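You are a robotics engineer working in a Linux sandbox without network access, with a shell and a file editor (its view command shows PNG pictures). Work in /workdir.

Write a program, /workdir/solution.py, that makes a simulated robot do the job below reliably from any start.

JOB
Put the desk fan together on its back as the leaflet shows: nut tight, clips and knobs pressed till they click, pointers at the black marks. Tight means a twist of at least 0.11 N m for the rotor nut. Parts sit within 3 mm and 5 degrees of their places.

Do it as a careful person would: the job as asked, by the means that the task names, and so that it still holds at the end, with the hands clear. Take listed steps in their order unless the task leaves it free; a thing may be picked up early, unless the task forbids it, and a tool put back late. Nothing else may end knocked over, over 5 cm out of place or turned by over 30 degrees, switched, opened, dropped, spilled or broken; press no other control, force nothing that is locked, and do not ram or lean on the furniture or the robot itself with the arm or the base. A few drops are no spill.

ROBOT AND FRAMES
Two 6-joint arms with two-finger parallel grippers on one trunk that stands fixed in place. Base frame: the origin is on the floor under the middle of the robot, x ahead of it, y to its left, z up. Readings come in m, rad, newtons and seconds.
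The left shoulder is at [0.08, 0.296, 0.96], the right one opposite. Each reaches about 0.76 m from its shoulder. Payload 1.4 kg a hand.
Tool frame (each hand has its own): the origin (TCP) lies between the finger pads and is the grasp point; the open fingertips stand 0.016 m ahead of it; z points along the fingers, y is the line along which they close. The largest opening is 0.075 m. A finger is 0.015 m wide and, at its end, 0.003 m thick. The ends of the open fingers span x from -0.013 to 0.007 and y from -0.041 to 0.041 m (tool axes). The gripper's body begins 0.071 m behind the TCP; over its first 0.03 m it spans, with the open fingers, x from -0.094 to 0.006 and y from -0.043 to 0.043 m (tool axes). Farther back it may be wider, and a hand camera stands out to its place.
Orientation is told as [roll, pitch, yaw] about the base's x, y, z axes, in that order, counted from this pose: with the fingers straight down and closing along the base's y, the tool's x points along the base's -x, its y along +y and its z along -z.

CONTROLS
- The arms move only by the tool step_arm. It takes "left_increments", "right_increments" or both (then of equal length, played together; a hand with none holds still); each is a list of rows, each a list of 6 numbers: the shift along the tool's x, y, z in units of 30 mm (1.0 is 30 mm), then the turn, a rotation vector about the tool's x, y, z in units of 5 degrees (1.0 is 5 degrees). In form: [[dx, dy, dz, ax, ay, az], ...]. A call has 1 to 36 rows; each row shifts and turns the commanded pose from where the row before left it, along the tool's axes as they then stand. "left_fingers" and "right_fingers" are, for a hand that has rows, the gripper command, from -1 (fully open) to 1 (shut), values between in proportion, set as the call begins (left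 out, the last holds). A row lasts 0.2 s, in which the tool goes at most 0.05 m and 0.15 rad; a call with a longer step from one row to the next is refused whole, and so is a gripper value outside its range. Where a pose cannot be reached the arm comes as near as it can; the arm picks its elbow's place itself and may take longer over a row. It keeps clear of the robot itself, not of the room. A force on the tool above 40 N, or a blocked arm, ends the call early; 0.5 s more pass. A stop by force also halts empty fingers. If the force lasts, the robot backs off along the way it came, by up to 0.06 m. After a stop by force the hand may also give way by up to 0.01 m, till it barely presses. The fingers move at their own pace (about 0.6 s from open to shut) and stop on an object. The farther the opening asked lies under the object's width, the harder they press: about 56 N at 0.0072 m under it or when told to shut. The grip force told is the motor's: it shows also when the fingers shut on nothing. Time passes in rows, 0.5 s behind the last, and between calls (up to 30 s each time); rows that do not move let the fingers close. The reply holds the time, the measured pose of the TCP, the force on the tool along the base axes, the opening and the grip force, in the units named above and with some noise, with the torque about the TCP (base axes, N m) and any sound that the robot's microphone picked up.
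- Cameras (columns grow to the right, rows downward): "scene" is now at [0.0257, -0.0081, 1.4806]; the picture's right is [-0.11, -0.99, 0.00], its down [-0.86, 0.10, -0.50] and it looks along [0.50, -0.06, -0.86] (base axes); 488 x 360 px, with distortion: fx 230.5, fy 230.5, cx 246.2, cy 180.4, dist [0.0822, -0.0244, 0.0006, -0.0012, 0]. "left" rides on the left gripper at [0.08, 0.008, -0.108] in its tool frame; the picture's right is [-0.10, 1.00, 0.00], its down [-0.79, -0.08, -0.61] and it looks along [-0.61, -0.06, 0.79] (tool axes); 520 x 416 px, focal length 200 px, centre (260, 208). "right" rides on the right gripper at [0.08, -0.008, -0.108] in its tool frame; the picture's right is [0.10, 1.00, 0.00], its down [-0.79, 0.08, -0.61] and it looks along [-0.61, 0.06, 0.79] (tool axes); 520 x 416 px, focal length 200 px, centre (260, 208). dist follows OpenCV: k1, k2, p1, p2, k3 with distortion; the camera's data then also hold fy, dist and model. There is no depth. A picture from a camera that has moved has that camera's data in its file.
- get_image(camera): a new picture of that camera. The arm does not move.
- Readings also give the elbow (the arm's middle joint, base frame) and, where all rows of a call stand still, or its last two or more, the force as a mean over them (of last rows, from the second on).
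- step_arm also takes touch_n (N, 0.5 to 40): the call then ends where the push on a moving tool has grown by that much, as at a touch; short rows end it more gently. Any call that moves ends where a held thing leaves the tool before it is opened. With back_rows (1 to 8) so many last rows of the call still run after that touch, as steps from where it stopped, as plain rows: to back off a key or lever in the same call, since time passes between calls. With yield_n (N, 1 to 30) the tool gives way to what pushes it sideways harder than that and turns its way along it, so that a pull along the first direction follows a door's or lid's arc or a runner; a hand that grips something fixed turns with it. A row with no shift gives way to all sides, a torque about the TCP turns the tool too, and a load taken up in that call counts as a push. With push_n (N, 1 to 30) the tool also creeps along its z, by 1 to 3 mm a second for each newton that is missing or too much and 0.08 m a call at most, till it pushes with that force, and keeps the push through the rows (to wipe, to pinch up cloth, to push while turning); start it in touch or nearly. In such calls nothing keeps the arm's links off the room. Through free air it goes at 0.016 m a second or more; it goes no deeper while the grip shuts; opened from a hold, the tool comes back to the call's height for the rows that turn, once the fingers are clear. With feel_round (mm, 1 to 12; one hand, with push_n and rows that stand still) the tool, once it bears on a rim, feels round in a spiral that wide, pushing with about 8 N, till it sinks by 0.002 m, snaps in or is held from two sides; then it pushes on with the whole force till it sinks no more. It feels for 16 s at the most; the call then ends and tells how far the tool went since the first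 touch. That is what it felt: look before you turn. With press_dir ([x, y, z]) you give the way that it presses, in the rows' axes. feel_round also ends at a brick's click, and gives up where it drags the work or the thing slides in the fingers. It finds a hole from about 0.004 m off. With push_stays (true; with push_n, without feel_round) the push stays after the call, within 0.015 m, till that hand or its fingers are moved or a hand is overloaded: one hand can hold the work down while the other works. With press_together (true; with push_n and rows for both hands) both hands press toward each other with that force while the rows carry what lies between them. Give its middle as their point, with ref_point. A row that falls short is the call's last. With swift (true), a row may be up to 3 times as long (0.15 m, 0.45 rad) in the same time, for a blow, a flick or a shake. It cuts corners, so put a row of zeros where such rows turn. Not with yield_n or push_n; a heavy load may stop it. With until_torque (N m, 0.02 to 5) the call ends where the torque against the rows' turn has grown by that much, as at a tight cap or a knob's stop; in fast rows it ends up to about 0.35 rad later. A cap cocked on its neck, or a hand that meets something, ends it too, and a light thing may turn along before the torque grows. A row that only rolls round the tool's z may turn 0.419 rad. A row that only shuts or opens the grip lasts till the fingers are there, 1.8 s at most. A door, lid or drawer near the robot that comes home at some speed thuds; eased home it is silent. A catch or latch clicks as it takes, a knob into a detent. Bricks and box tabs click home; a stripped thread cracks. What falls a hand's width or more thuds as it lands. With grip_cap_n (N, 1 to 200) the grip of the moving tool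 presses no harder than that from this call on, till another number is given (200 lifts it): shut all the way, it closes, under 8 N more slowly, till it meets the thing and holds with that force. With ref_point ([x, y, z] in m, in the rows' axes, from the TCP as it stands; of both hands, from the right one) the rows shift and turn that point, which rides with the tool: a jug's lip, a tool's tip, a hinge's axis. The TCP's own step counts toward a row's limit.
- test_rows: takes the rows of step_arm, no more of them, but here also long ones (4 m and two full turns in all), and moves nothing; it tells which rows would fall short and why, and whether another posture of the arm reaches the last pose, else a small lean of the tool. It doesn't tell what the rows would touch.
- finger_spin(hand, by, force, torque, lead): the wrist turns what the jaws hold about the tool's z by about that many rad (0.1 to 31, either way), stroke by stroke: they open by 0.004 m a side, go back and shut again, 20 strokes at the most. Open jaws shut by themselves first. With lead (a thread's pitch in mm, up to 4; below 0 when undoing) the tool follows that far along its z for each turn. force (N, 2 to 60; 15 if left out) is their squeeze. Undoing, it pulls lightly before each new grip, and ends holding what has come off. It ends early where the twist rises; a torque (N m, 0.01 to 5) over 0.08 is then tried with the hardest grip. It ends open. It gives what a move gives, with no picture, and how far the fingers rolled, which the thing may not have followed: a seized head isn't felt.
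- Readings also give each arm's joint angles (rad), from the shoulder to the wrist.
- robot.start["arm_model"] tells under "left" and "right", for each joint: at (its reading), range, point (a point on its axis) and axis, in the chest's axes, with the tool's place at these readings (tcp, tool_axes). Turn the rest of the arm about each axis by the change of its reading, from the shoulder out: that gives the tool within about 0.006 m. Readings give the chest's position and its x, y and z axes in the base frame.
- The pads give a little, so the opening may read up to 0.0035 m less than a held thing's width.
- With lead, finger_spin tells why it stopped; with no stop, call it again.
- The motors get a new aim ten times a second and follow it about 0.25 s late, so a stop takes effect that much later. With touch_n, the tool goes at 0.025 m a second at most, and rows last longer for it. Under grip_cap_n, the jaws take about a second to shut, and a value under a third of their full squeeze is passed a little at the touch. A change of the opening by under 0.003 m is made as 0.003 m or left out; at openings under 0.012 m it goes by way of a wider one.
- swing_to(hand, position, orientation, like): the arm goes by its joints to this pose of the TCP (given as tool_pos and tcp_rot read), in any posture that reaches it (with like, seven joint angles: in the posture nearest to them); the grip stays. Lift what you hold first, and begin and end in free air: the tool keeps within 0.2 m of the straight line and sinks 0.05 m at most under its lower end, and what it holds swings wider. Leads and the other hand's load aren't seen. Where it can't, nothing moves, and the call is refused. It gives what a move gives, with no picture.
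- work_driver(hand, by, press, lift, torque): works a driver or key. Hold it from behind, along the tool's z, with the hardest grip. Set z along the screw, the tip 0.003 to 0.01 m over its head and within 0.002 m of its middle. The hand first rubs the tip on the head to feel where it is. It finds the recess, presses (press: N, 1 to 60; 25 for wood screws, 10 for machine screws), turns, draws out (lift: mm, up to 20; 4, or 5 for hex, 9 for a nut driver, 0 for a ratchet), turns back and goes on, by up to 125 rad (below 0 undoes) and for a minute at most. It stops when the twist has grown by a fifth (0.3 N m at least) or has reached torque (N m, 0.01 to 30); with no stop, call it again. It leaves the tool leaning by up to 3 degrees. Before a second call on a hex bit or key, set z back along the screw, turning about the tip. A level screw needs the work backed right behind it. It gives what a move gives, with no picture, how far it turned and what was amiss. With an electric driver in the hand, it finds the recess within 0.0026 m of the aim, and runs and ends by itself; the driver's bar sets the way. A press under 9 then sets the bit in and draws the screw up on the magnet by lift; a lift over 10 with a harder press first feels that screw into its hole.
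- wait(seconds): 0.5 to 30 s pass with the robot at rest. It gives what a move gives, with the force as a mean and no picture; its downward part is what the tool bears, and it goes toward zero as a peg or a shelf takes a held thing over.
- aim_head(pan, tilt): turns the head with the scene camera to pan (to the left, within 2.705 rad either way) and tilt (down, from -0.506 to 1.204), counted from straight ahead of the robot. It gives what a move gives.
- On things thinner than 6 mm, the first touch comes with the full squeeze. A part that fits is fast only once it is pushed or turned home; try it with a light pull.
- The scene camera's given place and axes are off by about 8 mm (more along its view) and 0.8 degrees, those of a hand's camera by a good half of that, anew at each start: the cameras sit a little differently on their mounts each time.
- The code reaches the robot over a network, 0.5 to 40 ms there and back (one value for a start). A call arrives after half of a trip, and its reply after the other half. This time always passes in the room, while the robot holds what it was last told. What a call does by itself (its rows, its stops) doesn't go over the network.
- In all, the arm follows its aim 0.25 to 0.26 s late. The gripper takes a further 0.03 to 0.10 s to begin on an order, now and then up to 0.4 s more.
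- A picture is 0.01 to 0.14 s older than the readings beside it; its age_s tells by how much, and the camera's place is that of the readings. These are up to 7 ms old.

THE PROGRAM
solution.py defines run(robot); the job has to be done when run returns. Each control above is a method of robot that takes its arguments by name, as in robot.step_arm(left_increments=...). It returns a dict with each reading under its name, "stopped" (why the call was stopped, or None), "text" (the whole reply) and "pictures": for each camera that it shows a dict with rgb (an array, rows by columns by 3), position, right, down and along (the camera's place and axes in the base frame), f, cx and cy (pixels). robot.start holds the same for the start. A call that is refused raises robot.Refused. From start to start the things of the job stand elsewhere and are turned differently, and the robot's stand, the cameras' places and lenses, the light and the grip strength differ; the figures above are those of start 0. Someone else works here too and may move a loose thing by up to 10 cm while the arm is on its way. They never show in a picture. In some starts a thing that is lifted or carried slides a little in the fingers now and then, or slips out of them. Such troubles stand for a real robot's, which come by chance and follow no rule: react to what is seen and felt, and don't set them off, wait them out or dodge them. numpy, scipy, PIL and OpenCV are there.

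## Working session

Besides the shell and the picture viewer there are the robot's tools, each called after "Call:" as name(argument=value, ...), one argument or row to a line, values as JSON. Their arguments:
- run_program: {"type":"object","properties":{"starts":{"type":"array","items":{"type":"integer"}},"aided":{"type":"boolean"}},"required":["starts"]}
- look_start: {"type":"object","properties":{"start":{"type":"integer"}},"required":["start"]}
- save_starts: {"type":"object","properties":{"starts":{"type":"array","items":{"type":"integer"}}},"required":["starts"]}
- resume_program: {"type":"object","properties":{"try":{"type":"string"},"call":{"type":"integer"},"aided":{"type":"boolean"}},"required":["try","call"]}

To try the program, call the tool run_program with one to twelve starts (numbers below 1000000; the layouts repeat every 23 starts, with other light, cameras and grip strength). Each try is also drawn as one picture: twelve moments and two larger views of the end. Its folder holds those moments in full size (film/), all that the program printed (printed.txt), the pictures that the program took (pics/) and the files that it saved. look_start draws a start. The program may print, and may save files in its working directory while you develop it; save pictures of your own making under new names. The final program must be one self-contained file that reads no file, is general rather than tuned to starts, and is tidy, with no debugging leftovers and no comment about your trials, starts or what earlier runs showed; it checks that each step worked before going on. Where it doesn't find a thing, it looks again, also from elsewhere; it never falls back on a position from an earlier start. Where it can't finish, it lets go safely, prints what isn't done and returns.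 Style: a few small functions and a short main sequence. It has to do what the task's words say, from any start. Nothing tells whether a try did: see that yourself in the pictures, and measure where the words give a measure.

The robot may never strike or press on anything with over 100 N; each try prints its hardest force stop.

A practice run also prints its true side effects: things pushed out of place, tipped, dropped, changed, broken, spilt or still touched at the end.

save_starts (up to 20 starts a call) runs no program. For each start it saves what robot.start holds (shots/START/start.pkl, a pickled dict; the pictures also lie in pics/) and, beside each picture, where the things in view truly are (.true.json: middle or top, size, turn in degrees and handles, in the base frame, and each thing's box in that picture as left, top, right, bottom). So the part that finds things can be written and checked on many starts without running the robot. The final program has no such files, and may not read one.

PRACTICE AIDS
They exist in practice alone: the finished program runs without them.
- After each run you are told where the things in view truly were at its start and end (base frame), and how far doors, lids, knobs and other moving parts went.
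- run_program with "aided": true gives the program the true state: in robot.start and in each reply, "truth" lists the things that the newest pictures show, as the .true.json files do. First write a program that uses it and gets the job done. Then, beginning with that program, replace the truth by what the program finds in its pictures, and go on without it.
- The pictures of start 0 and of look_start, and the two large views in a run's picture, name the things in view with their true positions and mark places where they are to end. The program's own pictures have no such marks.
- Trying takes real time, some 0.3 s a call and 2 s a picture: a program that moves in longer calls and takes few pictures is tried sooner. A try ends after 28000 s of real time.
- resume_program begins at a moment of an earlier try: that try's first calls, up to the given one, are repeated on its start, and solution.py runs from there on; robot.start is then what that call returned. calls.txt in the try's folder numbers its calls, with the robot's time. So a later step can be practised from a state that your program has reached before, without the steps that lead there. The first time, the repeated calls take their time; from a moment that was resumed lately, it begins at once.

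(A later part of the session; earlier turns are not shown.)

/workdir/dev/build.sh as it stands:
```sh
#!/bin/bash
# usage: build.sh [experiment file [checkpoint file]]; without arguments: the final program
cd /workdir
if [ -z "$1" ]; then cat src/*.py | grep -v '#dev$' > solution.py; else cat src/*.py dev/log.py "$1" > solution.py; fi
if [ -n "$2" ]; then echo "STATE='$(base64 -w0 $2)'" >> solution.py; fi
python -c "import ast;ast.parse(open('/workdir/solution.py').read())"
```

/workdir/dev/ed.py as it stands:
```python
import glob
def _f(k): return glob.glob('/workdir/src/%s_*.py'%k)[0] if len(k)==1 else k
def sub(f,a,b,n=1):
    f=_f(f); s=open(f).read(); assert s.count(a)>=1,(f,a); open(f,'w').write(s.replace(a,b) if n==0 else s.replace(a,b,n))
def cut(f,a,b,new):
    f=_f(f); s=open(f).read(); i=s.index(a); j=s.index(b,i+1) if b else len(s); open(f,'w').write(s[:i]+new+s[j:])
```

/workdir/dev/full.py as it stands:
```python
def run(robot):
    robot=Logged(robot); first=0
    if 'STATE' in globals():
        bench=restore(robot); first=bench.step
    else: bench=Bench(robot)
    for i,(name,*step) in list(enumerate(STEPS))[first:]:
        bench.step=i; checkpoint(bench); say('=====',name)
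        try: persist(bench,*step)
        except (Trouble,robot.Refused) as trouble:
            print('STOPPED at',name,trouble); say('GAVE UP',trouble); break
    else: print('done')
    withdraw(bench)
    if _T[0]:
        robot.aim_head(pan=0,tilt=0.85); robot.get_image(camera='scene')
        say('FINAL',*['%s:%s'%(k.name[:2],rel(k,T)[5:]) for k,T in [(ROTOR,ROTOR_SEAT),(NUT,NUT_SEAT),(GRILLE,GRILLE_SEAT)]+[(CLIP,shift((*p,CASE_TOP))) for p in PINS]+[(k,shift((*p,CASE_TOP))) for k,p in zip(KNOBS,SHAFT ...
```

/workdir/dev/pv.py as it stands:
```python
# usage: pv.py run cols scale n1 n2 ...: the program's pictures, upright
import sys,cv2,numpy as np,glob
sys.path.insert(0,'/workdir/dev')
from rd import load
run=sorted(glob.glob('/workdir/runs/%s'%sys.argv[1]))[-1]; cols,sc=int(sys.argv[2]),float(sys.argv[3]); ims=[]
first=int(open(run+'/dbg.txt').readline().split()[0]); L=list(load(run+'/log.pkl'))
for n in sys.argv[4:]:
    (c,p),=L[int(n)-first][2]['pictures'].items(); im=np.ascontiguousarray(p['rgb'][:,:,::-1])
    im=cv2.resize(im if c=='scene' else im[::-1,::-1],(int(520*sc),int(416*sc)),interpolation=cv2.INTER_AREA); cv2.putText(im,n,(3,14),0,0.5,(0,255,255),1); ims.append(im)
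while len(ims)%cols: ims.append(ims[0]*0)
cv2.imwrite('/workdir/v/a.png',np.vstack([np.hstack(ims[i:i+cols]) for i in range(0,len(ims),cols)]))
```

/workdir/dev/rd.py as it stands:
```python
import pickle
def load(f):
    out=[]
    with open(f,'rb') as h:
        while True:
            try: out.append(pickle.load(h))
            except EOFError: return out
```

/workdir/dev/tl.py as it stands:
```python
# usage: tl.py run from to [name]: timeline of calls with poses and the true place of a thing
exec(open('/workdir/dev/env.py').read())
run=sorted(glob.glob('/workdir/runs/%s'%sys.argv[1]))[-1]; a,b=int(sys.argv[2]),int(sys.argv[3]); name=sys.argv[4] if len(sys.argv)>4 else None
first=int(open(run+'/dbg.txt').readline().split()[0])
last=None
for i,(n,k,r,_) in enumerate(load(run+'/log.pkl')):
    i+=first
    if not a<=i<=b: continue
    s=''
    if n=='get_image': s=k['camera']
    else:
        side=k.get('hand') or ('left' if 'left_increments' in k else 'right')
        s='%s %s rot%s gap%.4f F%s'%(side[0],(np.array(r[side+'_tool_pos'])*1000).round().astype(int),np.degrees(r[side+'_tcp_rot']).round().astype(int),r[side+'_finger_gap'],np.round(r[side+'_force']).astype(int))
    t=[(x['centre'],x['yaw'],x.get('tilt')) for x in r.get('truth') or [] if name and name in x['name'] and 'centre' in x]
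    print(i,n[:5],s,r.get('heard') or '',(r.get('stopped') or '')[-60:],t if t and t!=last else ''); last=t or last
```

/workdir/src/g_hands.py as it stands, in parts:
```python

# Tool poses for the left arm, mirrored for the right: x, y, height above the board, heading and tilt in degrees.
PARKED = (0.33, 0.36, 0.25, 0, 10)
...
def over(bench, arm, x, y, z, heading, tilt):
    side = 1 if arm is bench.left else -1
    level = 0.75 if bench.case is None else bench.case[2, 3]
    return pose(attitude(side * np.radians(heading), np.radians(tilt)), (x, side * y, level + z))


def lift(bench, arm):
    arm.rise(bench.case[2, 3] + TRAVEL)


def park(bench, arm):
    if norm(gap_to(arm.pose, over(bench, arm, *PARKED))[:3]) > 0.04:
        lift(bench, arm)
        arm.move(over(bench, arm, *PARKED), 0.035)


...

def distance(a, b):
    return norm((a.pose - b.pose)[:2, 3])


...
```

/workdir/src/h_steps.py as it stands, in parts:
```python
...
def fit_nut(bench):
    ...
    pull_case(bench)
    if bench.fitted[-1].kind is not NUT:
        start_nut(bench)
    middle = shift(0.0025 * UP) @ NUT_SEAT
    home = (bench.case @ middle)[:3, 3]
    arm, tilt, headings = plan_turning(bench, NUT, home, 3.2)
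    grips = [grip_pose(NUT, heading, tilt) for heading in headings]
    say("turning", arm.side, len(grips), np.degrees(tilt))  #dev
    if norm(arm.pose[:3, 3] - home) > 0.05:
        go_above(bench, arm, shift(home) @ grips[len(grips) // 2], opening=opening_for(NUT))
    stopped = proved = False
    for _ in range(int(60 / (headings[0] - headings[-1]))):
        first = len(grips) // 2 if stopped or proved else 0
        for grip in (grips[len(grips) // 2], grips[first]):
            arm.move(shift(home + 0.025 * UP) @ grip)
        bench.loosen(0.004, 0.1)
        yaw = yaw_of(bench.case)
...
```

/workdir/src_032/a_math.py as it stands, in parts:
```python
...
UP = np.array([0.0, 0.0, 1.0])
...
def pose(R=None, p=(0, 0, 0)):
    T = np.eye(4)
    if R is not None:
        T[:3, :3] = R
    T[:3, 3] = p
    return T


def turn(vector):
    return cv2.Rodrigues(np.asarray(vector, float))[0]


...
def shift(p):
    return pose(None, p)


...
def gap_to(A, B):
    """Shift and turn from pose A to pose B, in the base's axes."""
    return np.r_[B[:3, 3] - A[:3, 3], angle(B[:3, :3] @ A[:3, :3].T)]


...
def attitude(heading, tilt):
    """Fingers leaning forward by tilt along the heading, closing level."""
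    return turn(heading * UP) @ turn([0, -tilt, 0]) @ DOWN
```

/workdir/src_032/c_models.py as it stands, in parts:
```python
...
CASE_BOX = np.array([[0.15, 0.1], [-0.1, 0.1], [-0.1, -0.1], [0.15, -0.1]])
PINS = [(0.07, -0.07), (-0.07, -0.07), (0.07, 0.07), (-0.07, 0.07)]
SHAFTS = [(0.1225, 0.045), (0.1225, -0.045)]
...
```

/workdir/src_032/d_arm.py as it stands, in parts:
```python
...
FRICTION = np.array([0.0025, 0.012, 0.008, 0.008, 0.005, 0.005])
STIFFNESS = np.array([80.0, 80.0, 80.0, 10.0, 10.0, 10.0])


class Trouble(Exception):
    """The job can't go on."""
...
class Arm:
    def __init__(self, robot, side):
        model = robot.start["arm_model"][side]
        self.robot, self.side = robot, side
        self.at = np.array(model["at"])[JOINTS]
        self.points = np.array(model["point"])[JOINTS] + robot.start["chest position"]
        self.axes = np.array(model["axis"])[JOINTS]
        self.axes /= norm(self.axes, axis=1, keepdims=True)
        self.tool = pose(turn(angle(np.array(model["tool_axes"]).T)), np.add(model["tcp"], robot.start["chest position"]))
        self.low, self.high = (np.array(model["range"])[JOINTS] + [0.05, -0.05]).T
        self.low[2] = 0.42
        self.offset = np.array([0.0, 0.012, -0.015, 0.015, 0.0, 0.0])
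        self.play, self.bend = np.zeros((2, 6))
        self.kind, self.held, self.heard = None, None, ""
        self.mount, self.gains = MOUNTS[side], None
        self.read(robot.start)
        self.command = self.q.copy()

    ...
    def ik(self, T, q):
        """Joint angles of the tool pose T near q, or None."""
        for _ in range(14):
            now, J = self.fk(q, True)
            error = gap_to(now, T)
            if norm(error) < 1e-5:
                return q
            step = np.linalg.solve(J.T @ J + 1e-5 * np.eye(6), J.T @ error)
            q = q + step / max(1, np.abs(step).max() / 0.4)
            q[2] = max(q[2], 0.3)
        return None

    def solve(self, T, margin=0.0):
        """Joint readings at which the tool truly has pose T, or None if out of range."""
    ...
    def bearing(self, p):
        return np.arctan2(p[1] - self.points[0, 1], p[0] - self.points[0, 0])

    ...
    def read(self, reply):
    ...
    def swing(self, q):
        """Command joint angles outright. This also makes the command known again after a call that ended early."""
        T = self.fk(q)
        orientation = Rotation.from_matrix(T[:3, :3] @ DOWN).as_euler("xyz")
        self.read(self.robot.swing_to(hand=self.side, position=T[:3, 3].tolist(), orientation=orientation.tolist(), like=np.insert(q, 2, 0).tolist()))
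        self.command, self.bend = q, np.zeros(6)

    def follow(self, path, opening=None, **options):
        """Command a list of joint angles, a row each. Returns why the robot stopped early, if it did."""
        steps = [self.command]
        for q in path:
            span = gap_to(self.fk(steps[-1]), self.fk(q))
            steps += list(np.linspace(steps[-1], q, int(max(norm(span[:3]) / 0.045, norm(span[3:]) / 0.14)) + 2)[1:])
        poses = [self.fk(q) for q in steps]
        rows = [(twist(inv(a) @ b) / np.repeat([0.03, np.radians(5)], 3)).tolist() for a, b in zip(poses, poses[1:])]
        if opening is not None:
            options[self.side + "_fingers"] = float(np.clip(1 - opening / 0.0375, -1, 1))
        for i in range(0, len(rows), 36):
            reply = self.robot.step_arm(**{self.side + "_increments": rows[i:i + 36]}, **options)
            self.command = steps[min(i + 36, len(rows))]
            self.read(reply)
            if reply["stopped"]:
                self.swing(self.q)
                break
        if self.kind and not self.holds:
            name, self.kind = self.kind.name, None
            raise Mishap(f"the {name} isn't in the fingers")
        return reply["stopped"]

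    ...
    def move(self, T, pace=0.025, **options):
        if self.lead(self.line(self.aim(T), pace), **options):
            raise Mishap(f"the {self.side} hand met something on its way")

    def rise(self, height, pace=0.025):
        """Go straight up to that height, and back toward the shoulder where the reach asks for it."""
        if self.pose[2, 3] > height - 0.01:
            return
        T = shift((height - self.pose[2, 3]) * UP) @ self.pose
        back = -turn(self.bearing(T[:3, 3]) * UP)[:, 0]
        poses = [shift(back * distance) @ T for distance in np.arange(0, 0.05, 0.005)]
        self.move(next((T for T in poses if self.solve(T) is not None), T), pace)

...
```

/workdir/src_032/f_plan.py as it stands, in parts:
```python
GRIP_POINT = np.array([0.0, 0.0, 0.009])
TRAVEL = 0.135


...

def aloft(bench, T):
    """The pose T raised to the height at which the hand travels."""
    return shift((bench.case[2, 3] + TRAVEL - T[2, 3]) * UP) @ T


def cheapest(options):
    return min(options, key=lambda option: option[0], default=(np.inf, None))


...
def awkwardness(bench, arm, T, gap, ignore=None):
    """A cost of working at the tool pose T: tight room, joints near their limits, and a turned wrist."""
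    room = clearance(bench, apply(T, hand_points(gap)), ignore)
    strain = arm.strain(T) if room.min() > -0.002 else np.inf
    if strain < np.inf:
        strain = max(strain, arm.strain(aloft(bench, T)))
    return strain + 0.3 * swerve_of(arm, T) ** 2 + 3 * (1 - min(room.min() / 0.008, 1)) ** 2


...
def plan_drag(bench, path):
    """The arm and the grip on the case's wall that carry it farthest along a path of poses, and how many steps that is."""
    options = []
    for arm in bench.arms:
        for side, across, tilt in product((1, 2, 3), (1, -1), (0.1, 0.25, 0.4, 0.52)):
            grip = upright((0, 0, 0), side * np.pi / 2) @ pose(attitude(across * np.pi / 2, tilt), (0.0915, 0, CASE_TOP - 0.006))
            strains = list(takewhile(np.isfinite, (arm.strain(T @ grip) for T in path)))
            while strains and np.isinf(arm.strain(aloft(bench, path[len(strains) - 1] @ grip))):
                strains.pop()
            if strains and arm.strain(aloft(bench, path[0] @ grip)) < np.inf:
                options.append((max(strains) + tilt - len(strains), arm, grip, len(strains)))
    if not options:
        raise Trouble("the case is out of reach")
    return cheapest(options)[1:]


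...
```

```bash
cd /workdir && cat > dev/t8.py <<'E'
exec(open('/workdir/dev/env.py').read())
class R: pass
r=R(); r.start=pickle.load(open('/workdir/shots/0/start.pkl','rb'))
a=Arm(r,'right'); a.offset*=0; print(a.low,a.high); a.low[2]=0.3
for x in (0.36,0.42,0.48,0.52,0.56,0.6,0.64,0.68):
  print(x,end=': ')
  for tilt in (0,10,20,28,36,44):
    qs=[a.solve(pose(attitude(0,np.radians(tilt)),(x+0.03,-0.296,z))) for z in (0.75,0.82,0.885)]
    print('t%d'%tilt,*['  - ' if q is None else '%.2f'%q[2] for q in qs],end=' | ')
  print()
for x in (0.36,0.42,0.48,0.52,0.56):
  print(x,end=': ')
  for tilt in (0,10,20,28,36,44):
    qs=[a.solve(pose(attitude(0,np.radians(tilt)),(x+0.03,-0.296,z))) for z in (0.75,0.82,0.885)]
    print('t%d'%tilt,*['  - ' if q is None else '%.2f'%q[3] for q in qs],end=' | ')
  print()
E
python dev/t8.py
```

```text
[-2.5331 -1.4859  0.42   -1.4859  0.0849 -2.0095] [2.9694 2.0095 3.0043 1.4859 3.0567 2.0095]
0.36: t0 1.86 1.80 1.67 | t10 2.08 2.00 1.87 | t20 2.28 2.20 2.06 | t28 2.43 2.36 2.22 | t36 2.57 2.50 2.37 | t44 2.69 2.65 2.52 | 
0.42: t0 1.51 1.44 1.30 | t10 1.77 1.69 1.56 | t20 1.99 1.92 1.79 | t28 2.16 2.09 1.97 | t36 2.31 2.25 2.13 | t44 2.44 2.40 2.29 | 
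0.48: t0 1.05 0.95 0.71 | t10 1.39 1.31 1.15 | t20 1.67 1.60 1.46 | t28 1.86 1.80 1.67 | t36 2.02 1.97 1.86 | t44 2.17 2.14 2.04 | 
0.52: t0 0.39   -    -  | t10 1.07 0.96 0.73 | t20 1.41 1.34 1.18 | t28 1.63 1.57 1.44 | t36 1.82 1.77 1.66 | t44 1.97 1.94 1.85 | 
0.56: t0   -    -    -  | t10 0.48   -    -  | t20 1.09 1.00 0.78 | t28 1.37 1.30 1.15 | t36 1.58 1.53 1.42 | t44 1.76 1.73 1.63 | 
0.6: t0   -    -    -  | t10   -    -    -  | t20 0.55   -    -  | t28 1.03 0.94 0.72 | t36 1.31 1.25 1.12 | t44 1.52 1.49 1.38 | 
0.64: t0   -    -    -  | t10   -    -    -  | t20   -    -    -  | t28   -    -    -  | t36 0.95 0.87 0.65 | t44 1.23 1.19 1.07 | 
0.68: t0   -    -    -  | t10   -    -    -  | t20   -    -    -  | t28   -    -    -  | t36   -    -    -  | t44 0.82 0.76 0.53 | 
0.36: t0 0.58 0.81 1.03 | t10 0.32 0.57 0.82 | t20 0.04 0.33 0.59 | t28 -0.20 0.12 0.41 | t36 -0.46 -0.10 0.21 | t44 -0.76 -0.35 0.01 | 
0.42: t0 0.75 0.95 1.17 | t10 0.46 0.68 0.91 | t20 0.17 0.41 0.65 | t28 -0.07 0.19 0.44 | t36 -0.33 -0.05 0.23 | t44 -0.61 -0.30 -0.00 | 
0.48: t0 0.98 1.18 1.42 | t10 0.64 0.84 1.06 | t20 0.33 0.54 0.76 | t28 0.07 0.30 0.52 | t36 -0.19 0.05 0.29 | t44 -0.46 -0.21 0.05 | 
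0.52: t0 1.31   -    -  | t10 0.81 1.00 1.25 | t20 0.45 0.65 0.87 | t28 0.19 0.39 0.61 | t36 -0.08 0.13 0.35 | t44 -0.35 -0.13 0.10 | 
0.56: t0   -    -    -  | t10 1.10   -    -  | t20 0.61 0.81 1.04 | t28 0.32 0.51 0.72 | t36 0.04 0.23 0.44 | t44 -0.24 -0.03 0.18 | 
```

```bash
cd /workdir && grep -H turning runs/03[23]*/dbg.txt | grep -v start5 | cut -c6-; sed -n '/^225 /,/^262 /p' runs/033_start12/dbg.txt | sed 's/  */ /g' | cut -c1-160; sed -n '/^4[45]. /p' runs/033_start12/dbg.txt | sed 's/  */ /g' | cut -c1-160;  sed -n '/^\(9.\|1[012].\) /p' runs/033_start9/dbg.txt | sed 's/  */ /g' | cut -c1-160
```

```text
032_start0/dbg.txt:81 turning left 26 10.0
032_start13/dbg.txt:90 turning right 26 3.0000000000000004
032_start3/dbg.txt:112 turning left 26 10.0
032_start6/dbg.txt:83 turning right 26 10.0
033_start10/dbg.txt:94 turning left 26 10.0
033_start11/dbg.txt:100 turning right 26 10.0
033_start12/dbg.txt:97 turning right 26 3.0000000000000004
033_start12/dbg.txt:256 turning right 26 3.0000000000000004
033_start4/dbg.txt:90 turning right 26 10.0
033_start7/dbg.txt:95 turning right 26 10.0
033_start8/dbg.txt:119 turning right 26 10.0
033_start9/dbg.txt:94 turning left 26 17.0
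033_start9/dbg.txt:116 turning left 24 17.0
45 hold False True 59 58 0.54 [ 0.2 0.1 -0.4 -0. 0.1 -0. ]
442 hover [0.2 2.8 5.9]
444 hover [ 0.8 1.3 10. ]
446 hover [ 1.6 -0.4 9.8]
449 peck 1 [-0. -1.9 -7.8] [-0.3 -0.2 6. ] TRUE [ 0 1 -7] t1 y-10
455 MISHAP the case isn't where it was
458 hold False True 28 28 1.0 [-0.2 -0. 0.2 0. 0. -0. ]
9 survey right True True 308 0.92 [576. 1.2 744.9 0. 0. 0.8]
11 survey right True True 243 0.92 [576.4 0.8 744.8 0. 0. 0.4]
90 peck 0 [ 0.6 -0.4 -2.7] [-1.2 0.8 4. ] TRUE [ 0 0 -2] t0 y-118
94 turning left 26 17.0
99 examine True 60 0.94 [ 0.1 0.1 3.9 -0. 0. -5.2] TRUE [0 0 4] t0 y169
109 examine True 53 0.83 [ 0. 0.1 3.5 -0. 0. -4.8] TRUE [0 0 4] t0 y-4
112 MISHAP the nut isn't in the fingers
116 turning left 24 17.0
120 examine True 57 0.89 [ 0.1 0.1 3.5 -0. 0. -5.2] TRUE [0 0 4] t0 y-4
```

```bash
cd /workdir && python dev/tl.py 033_start12 446 457 | cut -c1-150; python dev/tl.py 033_start12 222 236 | cut -c1-150; grep -E "examine|drag|case|MISH" runs/033_start12/dbg.txt | sed -n '/^[12].. /p' | sed 's/  */ /g' | cut -c1-110 | tail -12; python dev/tl.py 033_start9 100 114 | cut -c1-150; python dev/pv.py 033_start12 3 0.8 449 454 455
```

```text
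446 get_i right   
447 step_ r [ 447 -106  840] rot[  2 -16  29] gap0.0295 F[-1  0  2]   
448 step_ r [ 447 -106  836] rot[  2 -16  29] gap0.0295 F[0 0 6]   
449 get_i right   
450 step_ r [ 446 -105  833] rot[  2 -16  29] gap0.0295 F[ 0  0 14]   
451 step_ r [ 445 -105  831] rot[  2 -16  29] gap0.0295 F[-2  0 19]   
452 step_ r [ 443 -105  829] rot[  2 -15  29] gap0.0295 F[ 1 -1 25]   
453 step_ r [ 443 -105  826] rot[  2 -15  29] gap0.0295 F[ 2  0 29]   
454 get_i right   
455 get_i right   
456 step_ r [ 441 -105  876] rot[  3 -14  29] gap0.0295 F[ 0  0 -2]   
457 step_ r [ 480 -272  878] rot[  2 -15   2] gap0.0295 F[-7  0  0]   
222 step_ r [479 -40 840] rot[ -3  -6 117] gap0.0428 F[-1 -1 -1]   
223 get_i right   
224 step_ r [497 -30 818] rot[ -4  -6 117] gap0.0428 F[-8 -4  0]   
225 step_ r [495 -32 818] rot[ -4  -6 117] gap0.0267 F[-6 -4  1]   
226 step_ r [493 -31 814] rot[ -3  -6 116] gap0.0267 F[-6 -2 12]   
227 step_ r [500 -31 818] rot[-3 -8 78] gap0.0264 F[0 0 2]  the amount asked; the commanded pose is now the measured one 
228 swing r [500 -31 818] rot[-3 -8 77] gap0.0264 F[-2  0  0]   
229 step_ r [499 -30 818] rot[-3 -8 78] gap0.0264 F[3 2 1]   
230 step_ r [499 -30 818] rot[-3 -8 78] gap0.0425 F[1 1 0]   
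231 step_ r [498 -30 849] rot[-3 -9 78] gap0.0425 F[-11  -7  -2]   
232 step_ r [477 -42 837] rot[ 3 -7 27] gap0.0425 F[9 6 1]   
233 step_ r [474 -44 838] rot[ 3 -6 27] gap0.0425 F[ 4  3 -1]   
234 get_i right   
235 step_ r [470 -43 837] rot[ 3 -6 28] gap0.0425 F[3 2 0]   
236 step_ r [471 -44 837] rot[ 3 -6 28] gap0.0425 F[-2  0  0]   
203 examine True 51 0.86 [-0. 0. -0.4 0. 0. -0. ] TRUE [0 0 0] t0 y-23
213 examine True 50 0.85 [-0.1 0.1 -0.9 -0. -0. 0.2] TRUE [ 0 0 -1] t0 y162
223 examine True 56 0.93 [ 0. 0.1 -1.3 0. -0. 0.4] TRUE [ 0 0 -1] t0 y-10
234 examine True 63 0.98 [ 0. -0.1 -1.2 0. -0. 0. ] TRUE [ 0 1 -1] t0 y-49
234 MISHAP the right hand can't reach [ 0.495 -0.063 0.815]
243 drag right 3 3 [ -91.5 0. 62. -124.3 124.3 6.2]
256 case [-2.5 -0.5 1.9 0. 0. 1.2]
260 examine True 58 0.91 [ 0. 0.2 -1.6 -0. -0. -2.5] TRUE [ 0 1 -1] t0 y-49
271 examine True 60 0.94 [ 0. 0.1 -1.3 -0. 0. 0. ] TRUE [ 0 0 -1] t0 y-58
281 examine True 60 0.94 [ 0. 0. -1.7 -0. 0. -3.2] TRUE [ 0 0 -1] t0 y-63
281 drag right 19 19 [ 0. 91.5 62. -0. 157.1 0. ]
295 case [-3. 1.3 2. 0. 0. 0.7]
100 step_ l [482 -12 818] rot[ -3 -15  51] gap0.0428 F[2 0 1]   
101 step_ l [482 -13 818] rot[ -3 -16  51] gap0.0262 F[ 5 -5  2]   
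102 step_ l [480 -12 814] rot[ -2 -16  50] gap0.0262 F[-4  5 12]   
103 step_ l [486  -5 814] rot[   3  -18 -123] gap0.0262 F[-5  3 12]   
104 step_ l [487  -7 817] rot[   3  -18 -123] gap0.0262 F[-5  4  0]   
105 step_ l [487  -6 817] rot[   3  -18 -123] gap0.0432 F[ 2 -2  1]   
106 step_ l [486  -6 846] rot[   3  -18 -123] gap0.0432 F[-6  4 -1]   
107 step_ l [482  -6 845] rot[ -2 -20 -40] gap0.0432 F[ 6 -3  0]   
108 step_ l [483 -11 847] rot[ -3 -15  50] gap0.0432 F[1 0 0]   
109 get_i left   
110 step_ l [482 -12 814] rot[ -2 -15  50] gap0.0432 F[ 5 -3  0]   
111 step_ l [482 -12 813] rot[ -2 -15  50] gap0.0327 F[1 1 0]   
112 step_ l [482 -11 808] rot[ -2 -15  50] gap0.0327 F[ 3 -3 14]   
113 step_ l [482 -12 812] rot[ -2 -16  50] gap0.0327 F[-8  6  0]   
114 step_ l [482 -12 811] rot[ -2 -15  51] gap0.0437 F[ 2 -1  1]   
```

View /workdir/v/a.png

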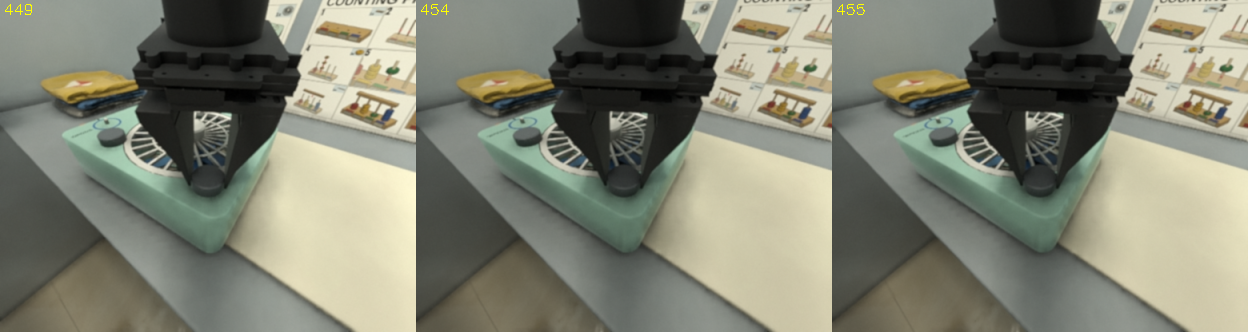

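```bash
cd /workdir && cat > dev/drift.py <<'E'
exec(open('/workdir/dev/env.py').read())
for run in sorted(glob.glob('/workdir/runs/%s'%sys.argv[1])):
    lines={}
    for l in open(run+'/dbg.txt'):
        w=l.split()
        if len(w)>1: lines.setdefault(int(w[0]),w[1] if w[1]!='=====' else w[2]+w[-1])
    g=[n for n,t in lines.items() if t.startswith('clip1')]
    last=None; out=[]
    for i,(n,k,r,_) in enumerate(load(run+'/log.pkl')):
        c=[x for x in r.get('truth') or [] if 'case' in x['name']]
        if c and g and i>=g[0]:
            c=np.r_[np.array(c[0]['centre'][:2])*1000,c[0]['yaw']]
            if last is None or np.abs(c-last).max()>2.5:
                nxt=min([m for m in lines if m>=i],default=None)
                out.append('%d%s(%s)'%(i,(c if last is None else c-last).round().astype(int),lines.get(nxt))); last=c
    print(run[-8:],*out)
E
python dev/drift.py "03[23]*" | sed 's/\[ */[/g; s/  */ /g'
```

```text
2_start0
_start13
2_start3
2_start6
_start10
_start11
_start12
3_start4
3_start5
3_start7
3_start8
3_start9
```

```bash
cd /workdir && sed -i "s/lines.setdefault(int(w\[0\]),w\[1\] if w\[1\]!='=====' else w\[2\]+w\[-1\])/lines.__setitem__(int(w[0]),w[1] if w[1]!='=====' else w[2]+w[-1])/" dev/drift.py && python dev/drift.py "03[23]*" | sed 's/\[ */[/g; s/  */ /g'
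```

```text
2_start0 275[525 80 -2](clip1) 330[-3 -1 -1](HEARD) 539[1 3 1](pointer)
_start13 293[514 -65 1](clip1) 309[-3 -2 0](peck) 486[-3 2 0](peck) 502[10 -4 8](pointer)
2_start3 292[524 81 -2](clip1) 592[-4 -1 2](pointer) 594[24 -9 14](pointer)
2_start6 292[513 -17 3](clip1) 320[-3 1 1](peck) 411[-3 -2 -1](hold)
_start10
_start11 322[517 -15 1](clip1) 398[-3 0 0](peck) 516[-17 10 -10](pointer)
_start12 329[515 -13 3](clip1) 482[-3 0 0](peck) 527[0 -3 3](pointer)
3_start4 298[518 -15 0](clip1) 411[-3 -1 0](peck) 466[0 -1 3](pointer)
3_start5
3_start7 281[517 -8 0](clip1) 368[-3 0 1](peck) 489[-3 -2 1](pointer)
3_start8 301[520 -14 1](clip1) 327[-3 1 1](clip2) 482[-3 -1 1](HEARD)
3_start9 314[525 33 -2](clip1) 394[-3 -1 0](HEARD)
```

```bash
cd /workdir && cat > /tmp/e.py <<'E'
exec(open('dev/ed.py').read())
sub('d','''STIFFNESS = np.array([80.0, 80.0, 80.0, 10.0, 10.0, 10.0])
''','''STIFFNESS = np.array([80.0, 80.0, 80.0, 10.0, 10.0, 10.0])
# Elbow angles. Toward the stretched arm the hand strays from its readings, the more so the faster the elbow moves.
STRETCHED, BENT = 0.3, 0.8
''')
sub('d','''        self.low[2] = 0.42
''','''        self.low[2] = STRETCHED + 0.15
''')
sub('d','q[2] = max(q[2], 0.3)','q[2] = max(q[2], STRETCHED)')
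sub('d','''            steps += list(np.linspace(steps[-1], q, int(max(norm(span[:3]) / 0.045, norm(span[3:]) / 0.14)) + 2)[1:])
''','''            elbow = abs(q[2] - steps[-1][2]) / max(min(q[2], steps[-1][2]) - STRETCHED, 0.1)
            steps += list(np.linspace(steps[-1], q, int(max(norm(span[:3]) / 0.045, norm(span[3:]) / 0.14, elbow / 0.08)) + 2)[1:])
''')
cut('d','    def rise(',None,'''    def drawn_back(self, T, elbow=BENT):
        """The pose T, drawn back toward the shoulder till it is in reach with the elbow bent that much."""
        back = -turn(self.bearing(T[:3, 3]) * UP)[:, 0]
        for distance in np.arange(0, 0.08, 0.005):
            q = self.solve(shift(back * distance) @ T)
            if q is not None and q[2] > elbow:
                return shift(back * distance) @ T
        return T

    def rise(self, height, pace=0.025):
        """Go up to that height, as straight as the reach allows."""
        if self.pose[2, 3] < height - 0.01:
            elbow = min(BENT, self.q[2] - 0.15)
            self.move(self.drawn_back(shift((height - self.pose[2, 3]) * UP) @ self.pose, elbow), pace)

    def strain(self, T):
        """How near the pose brings the joints to their limits."""
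        q = self.solve(T, 0.03)
        if q is None:
            return np.inf
        return np.exp(-np.minimum(q - self.low, self.high - q) / 0.12).sum() + 0.25 * np.exp((BENT - q[2]) / 0.12)
''')
sub('f','''    strain = arm.strain(T) if room.min() > -0.002 else np.inf
    if strain < np.inf:
        strain = max(strain, arm.strain(aloft(bench, T)))
''','''    strain = arm.strain(shift(0.03 * UP) @ T) if room.min() > -0.002 and arm.solve(T, 0.03) is not None else np.inf
''')
cut('f','def aloft(','def cheapest','')
sub('f','TRAVEL = 0.135\n','')
sub('f','''            while strains and np.isinf(arm.strain(aloft(bench, path[len(strains) - 1] @ grip))):
                strains.pop()
            if strains and arm.strain(aloft(bench, path[0] @ grip)) < np.inf:
''','''            if strains and arm.strain(shift(0.04 * UP) @ path[0] @ grip) < np.inf:
''')
sub('g','''# Tool poses for the left arm''','''TRAVEL = 0.135
# Tool poses for the left arm''')
cut('g','def park(','def distance(','''def is_parked(bench, arm):
    return norm(gap_to(arm.pose, over(bench, arm, *PARKED))[:3]) < 0.04


def park(bench, arm):
    if not is_parked(bench, arm):
        lift(bench, arm)
        arm.move(over(bench, arm, *PARKED), 0.035)


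def go_above(bench, arm, T, **options):
    """Travel to above the tool pose T, with the other arm out of the way."""
    park(bench, bench.right if arm is bench.left else bench.left)
    if is_parked(bench, arm):
        arm.swing(arm.command)
    lift(bench, arm)
    arm.move(arm.drawn_back(shift(max(bench.case[2, 3] + TRAVEL - T[2, 3], 0) * UP) @ T), 0.03, **options)


''')
sub('d','This also makes the command known again after a call that ended early.','This also makes the command known again after a call of either arm has ended early.')
sub('h','if norm(arm.pose[:3, 3] - home) > 0.05:','if norm(arm.pose[:2, 3] - home[:2]) > 0.03:')
sub('c','PINS = [(0.07, -0.07), (-0.07, -0.07), (0.07, 0.07), (-0.07, 0.07)]','PINS = [(0.07, 0.07), (-0.07, 0.07), (-0.07, -0.07), (0.07, -0.07)]')
E
python /tmp/e.py; grep -n "aloft\|TRAVEL" src/*; grep -n "" src/f_plan.py | sed -n 38,52p
```

```text
src/g_hands.py:3:TRAVEL = 0.135
src/g_hands.py:17:    arm.rise(bench.case[2, 3] + TRAVEL)
src/g_hands.py:36:    arm.move(arm.drawn_back(shift(max(bench.case[2, 3] + TRAVEL - T[2, 3], 0) * UP) @ T), 0.03, **options)
38:def cheapest(options):
39:    return min(options, key=lambda option: option[0], default=(np.inf, None))
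40:
41:
42:def swerve_of(arm, T):
43:    """How far the tool's heading is from the line along which the arm reaches out."""
44:    return wrap(np.arctan2(-T[0, 1], T[1, 1]) - arm.bearing(T[:3, 3]))
45:
46:
47:def awkwardness(bench, arm, T, gap, ignore=None):
48:    """A cost of working at the tool pose T: tight room, joints near their limits, and a turned wrist."""
49:    room = clearance(bench, apply(T, hand_points(gap)), ignore)
50:    strain = arm.strain(shift(0.03 * UP) @ T) if room.min() > -0.002 and arm.solve(T, 0.03) is not None else np.inf
51:    return strain + 0.3 * swerve_of(arm, T) ** 2 + 3 * (1 - min(room.min() / 0.008, 1)) ** 2
52:
```

```bash
cd /workdir && dev/build.sh dev/full.py
```

```text
(no output)
```

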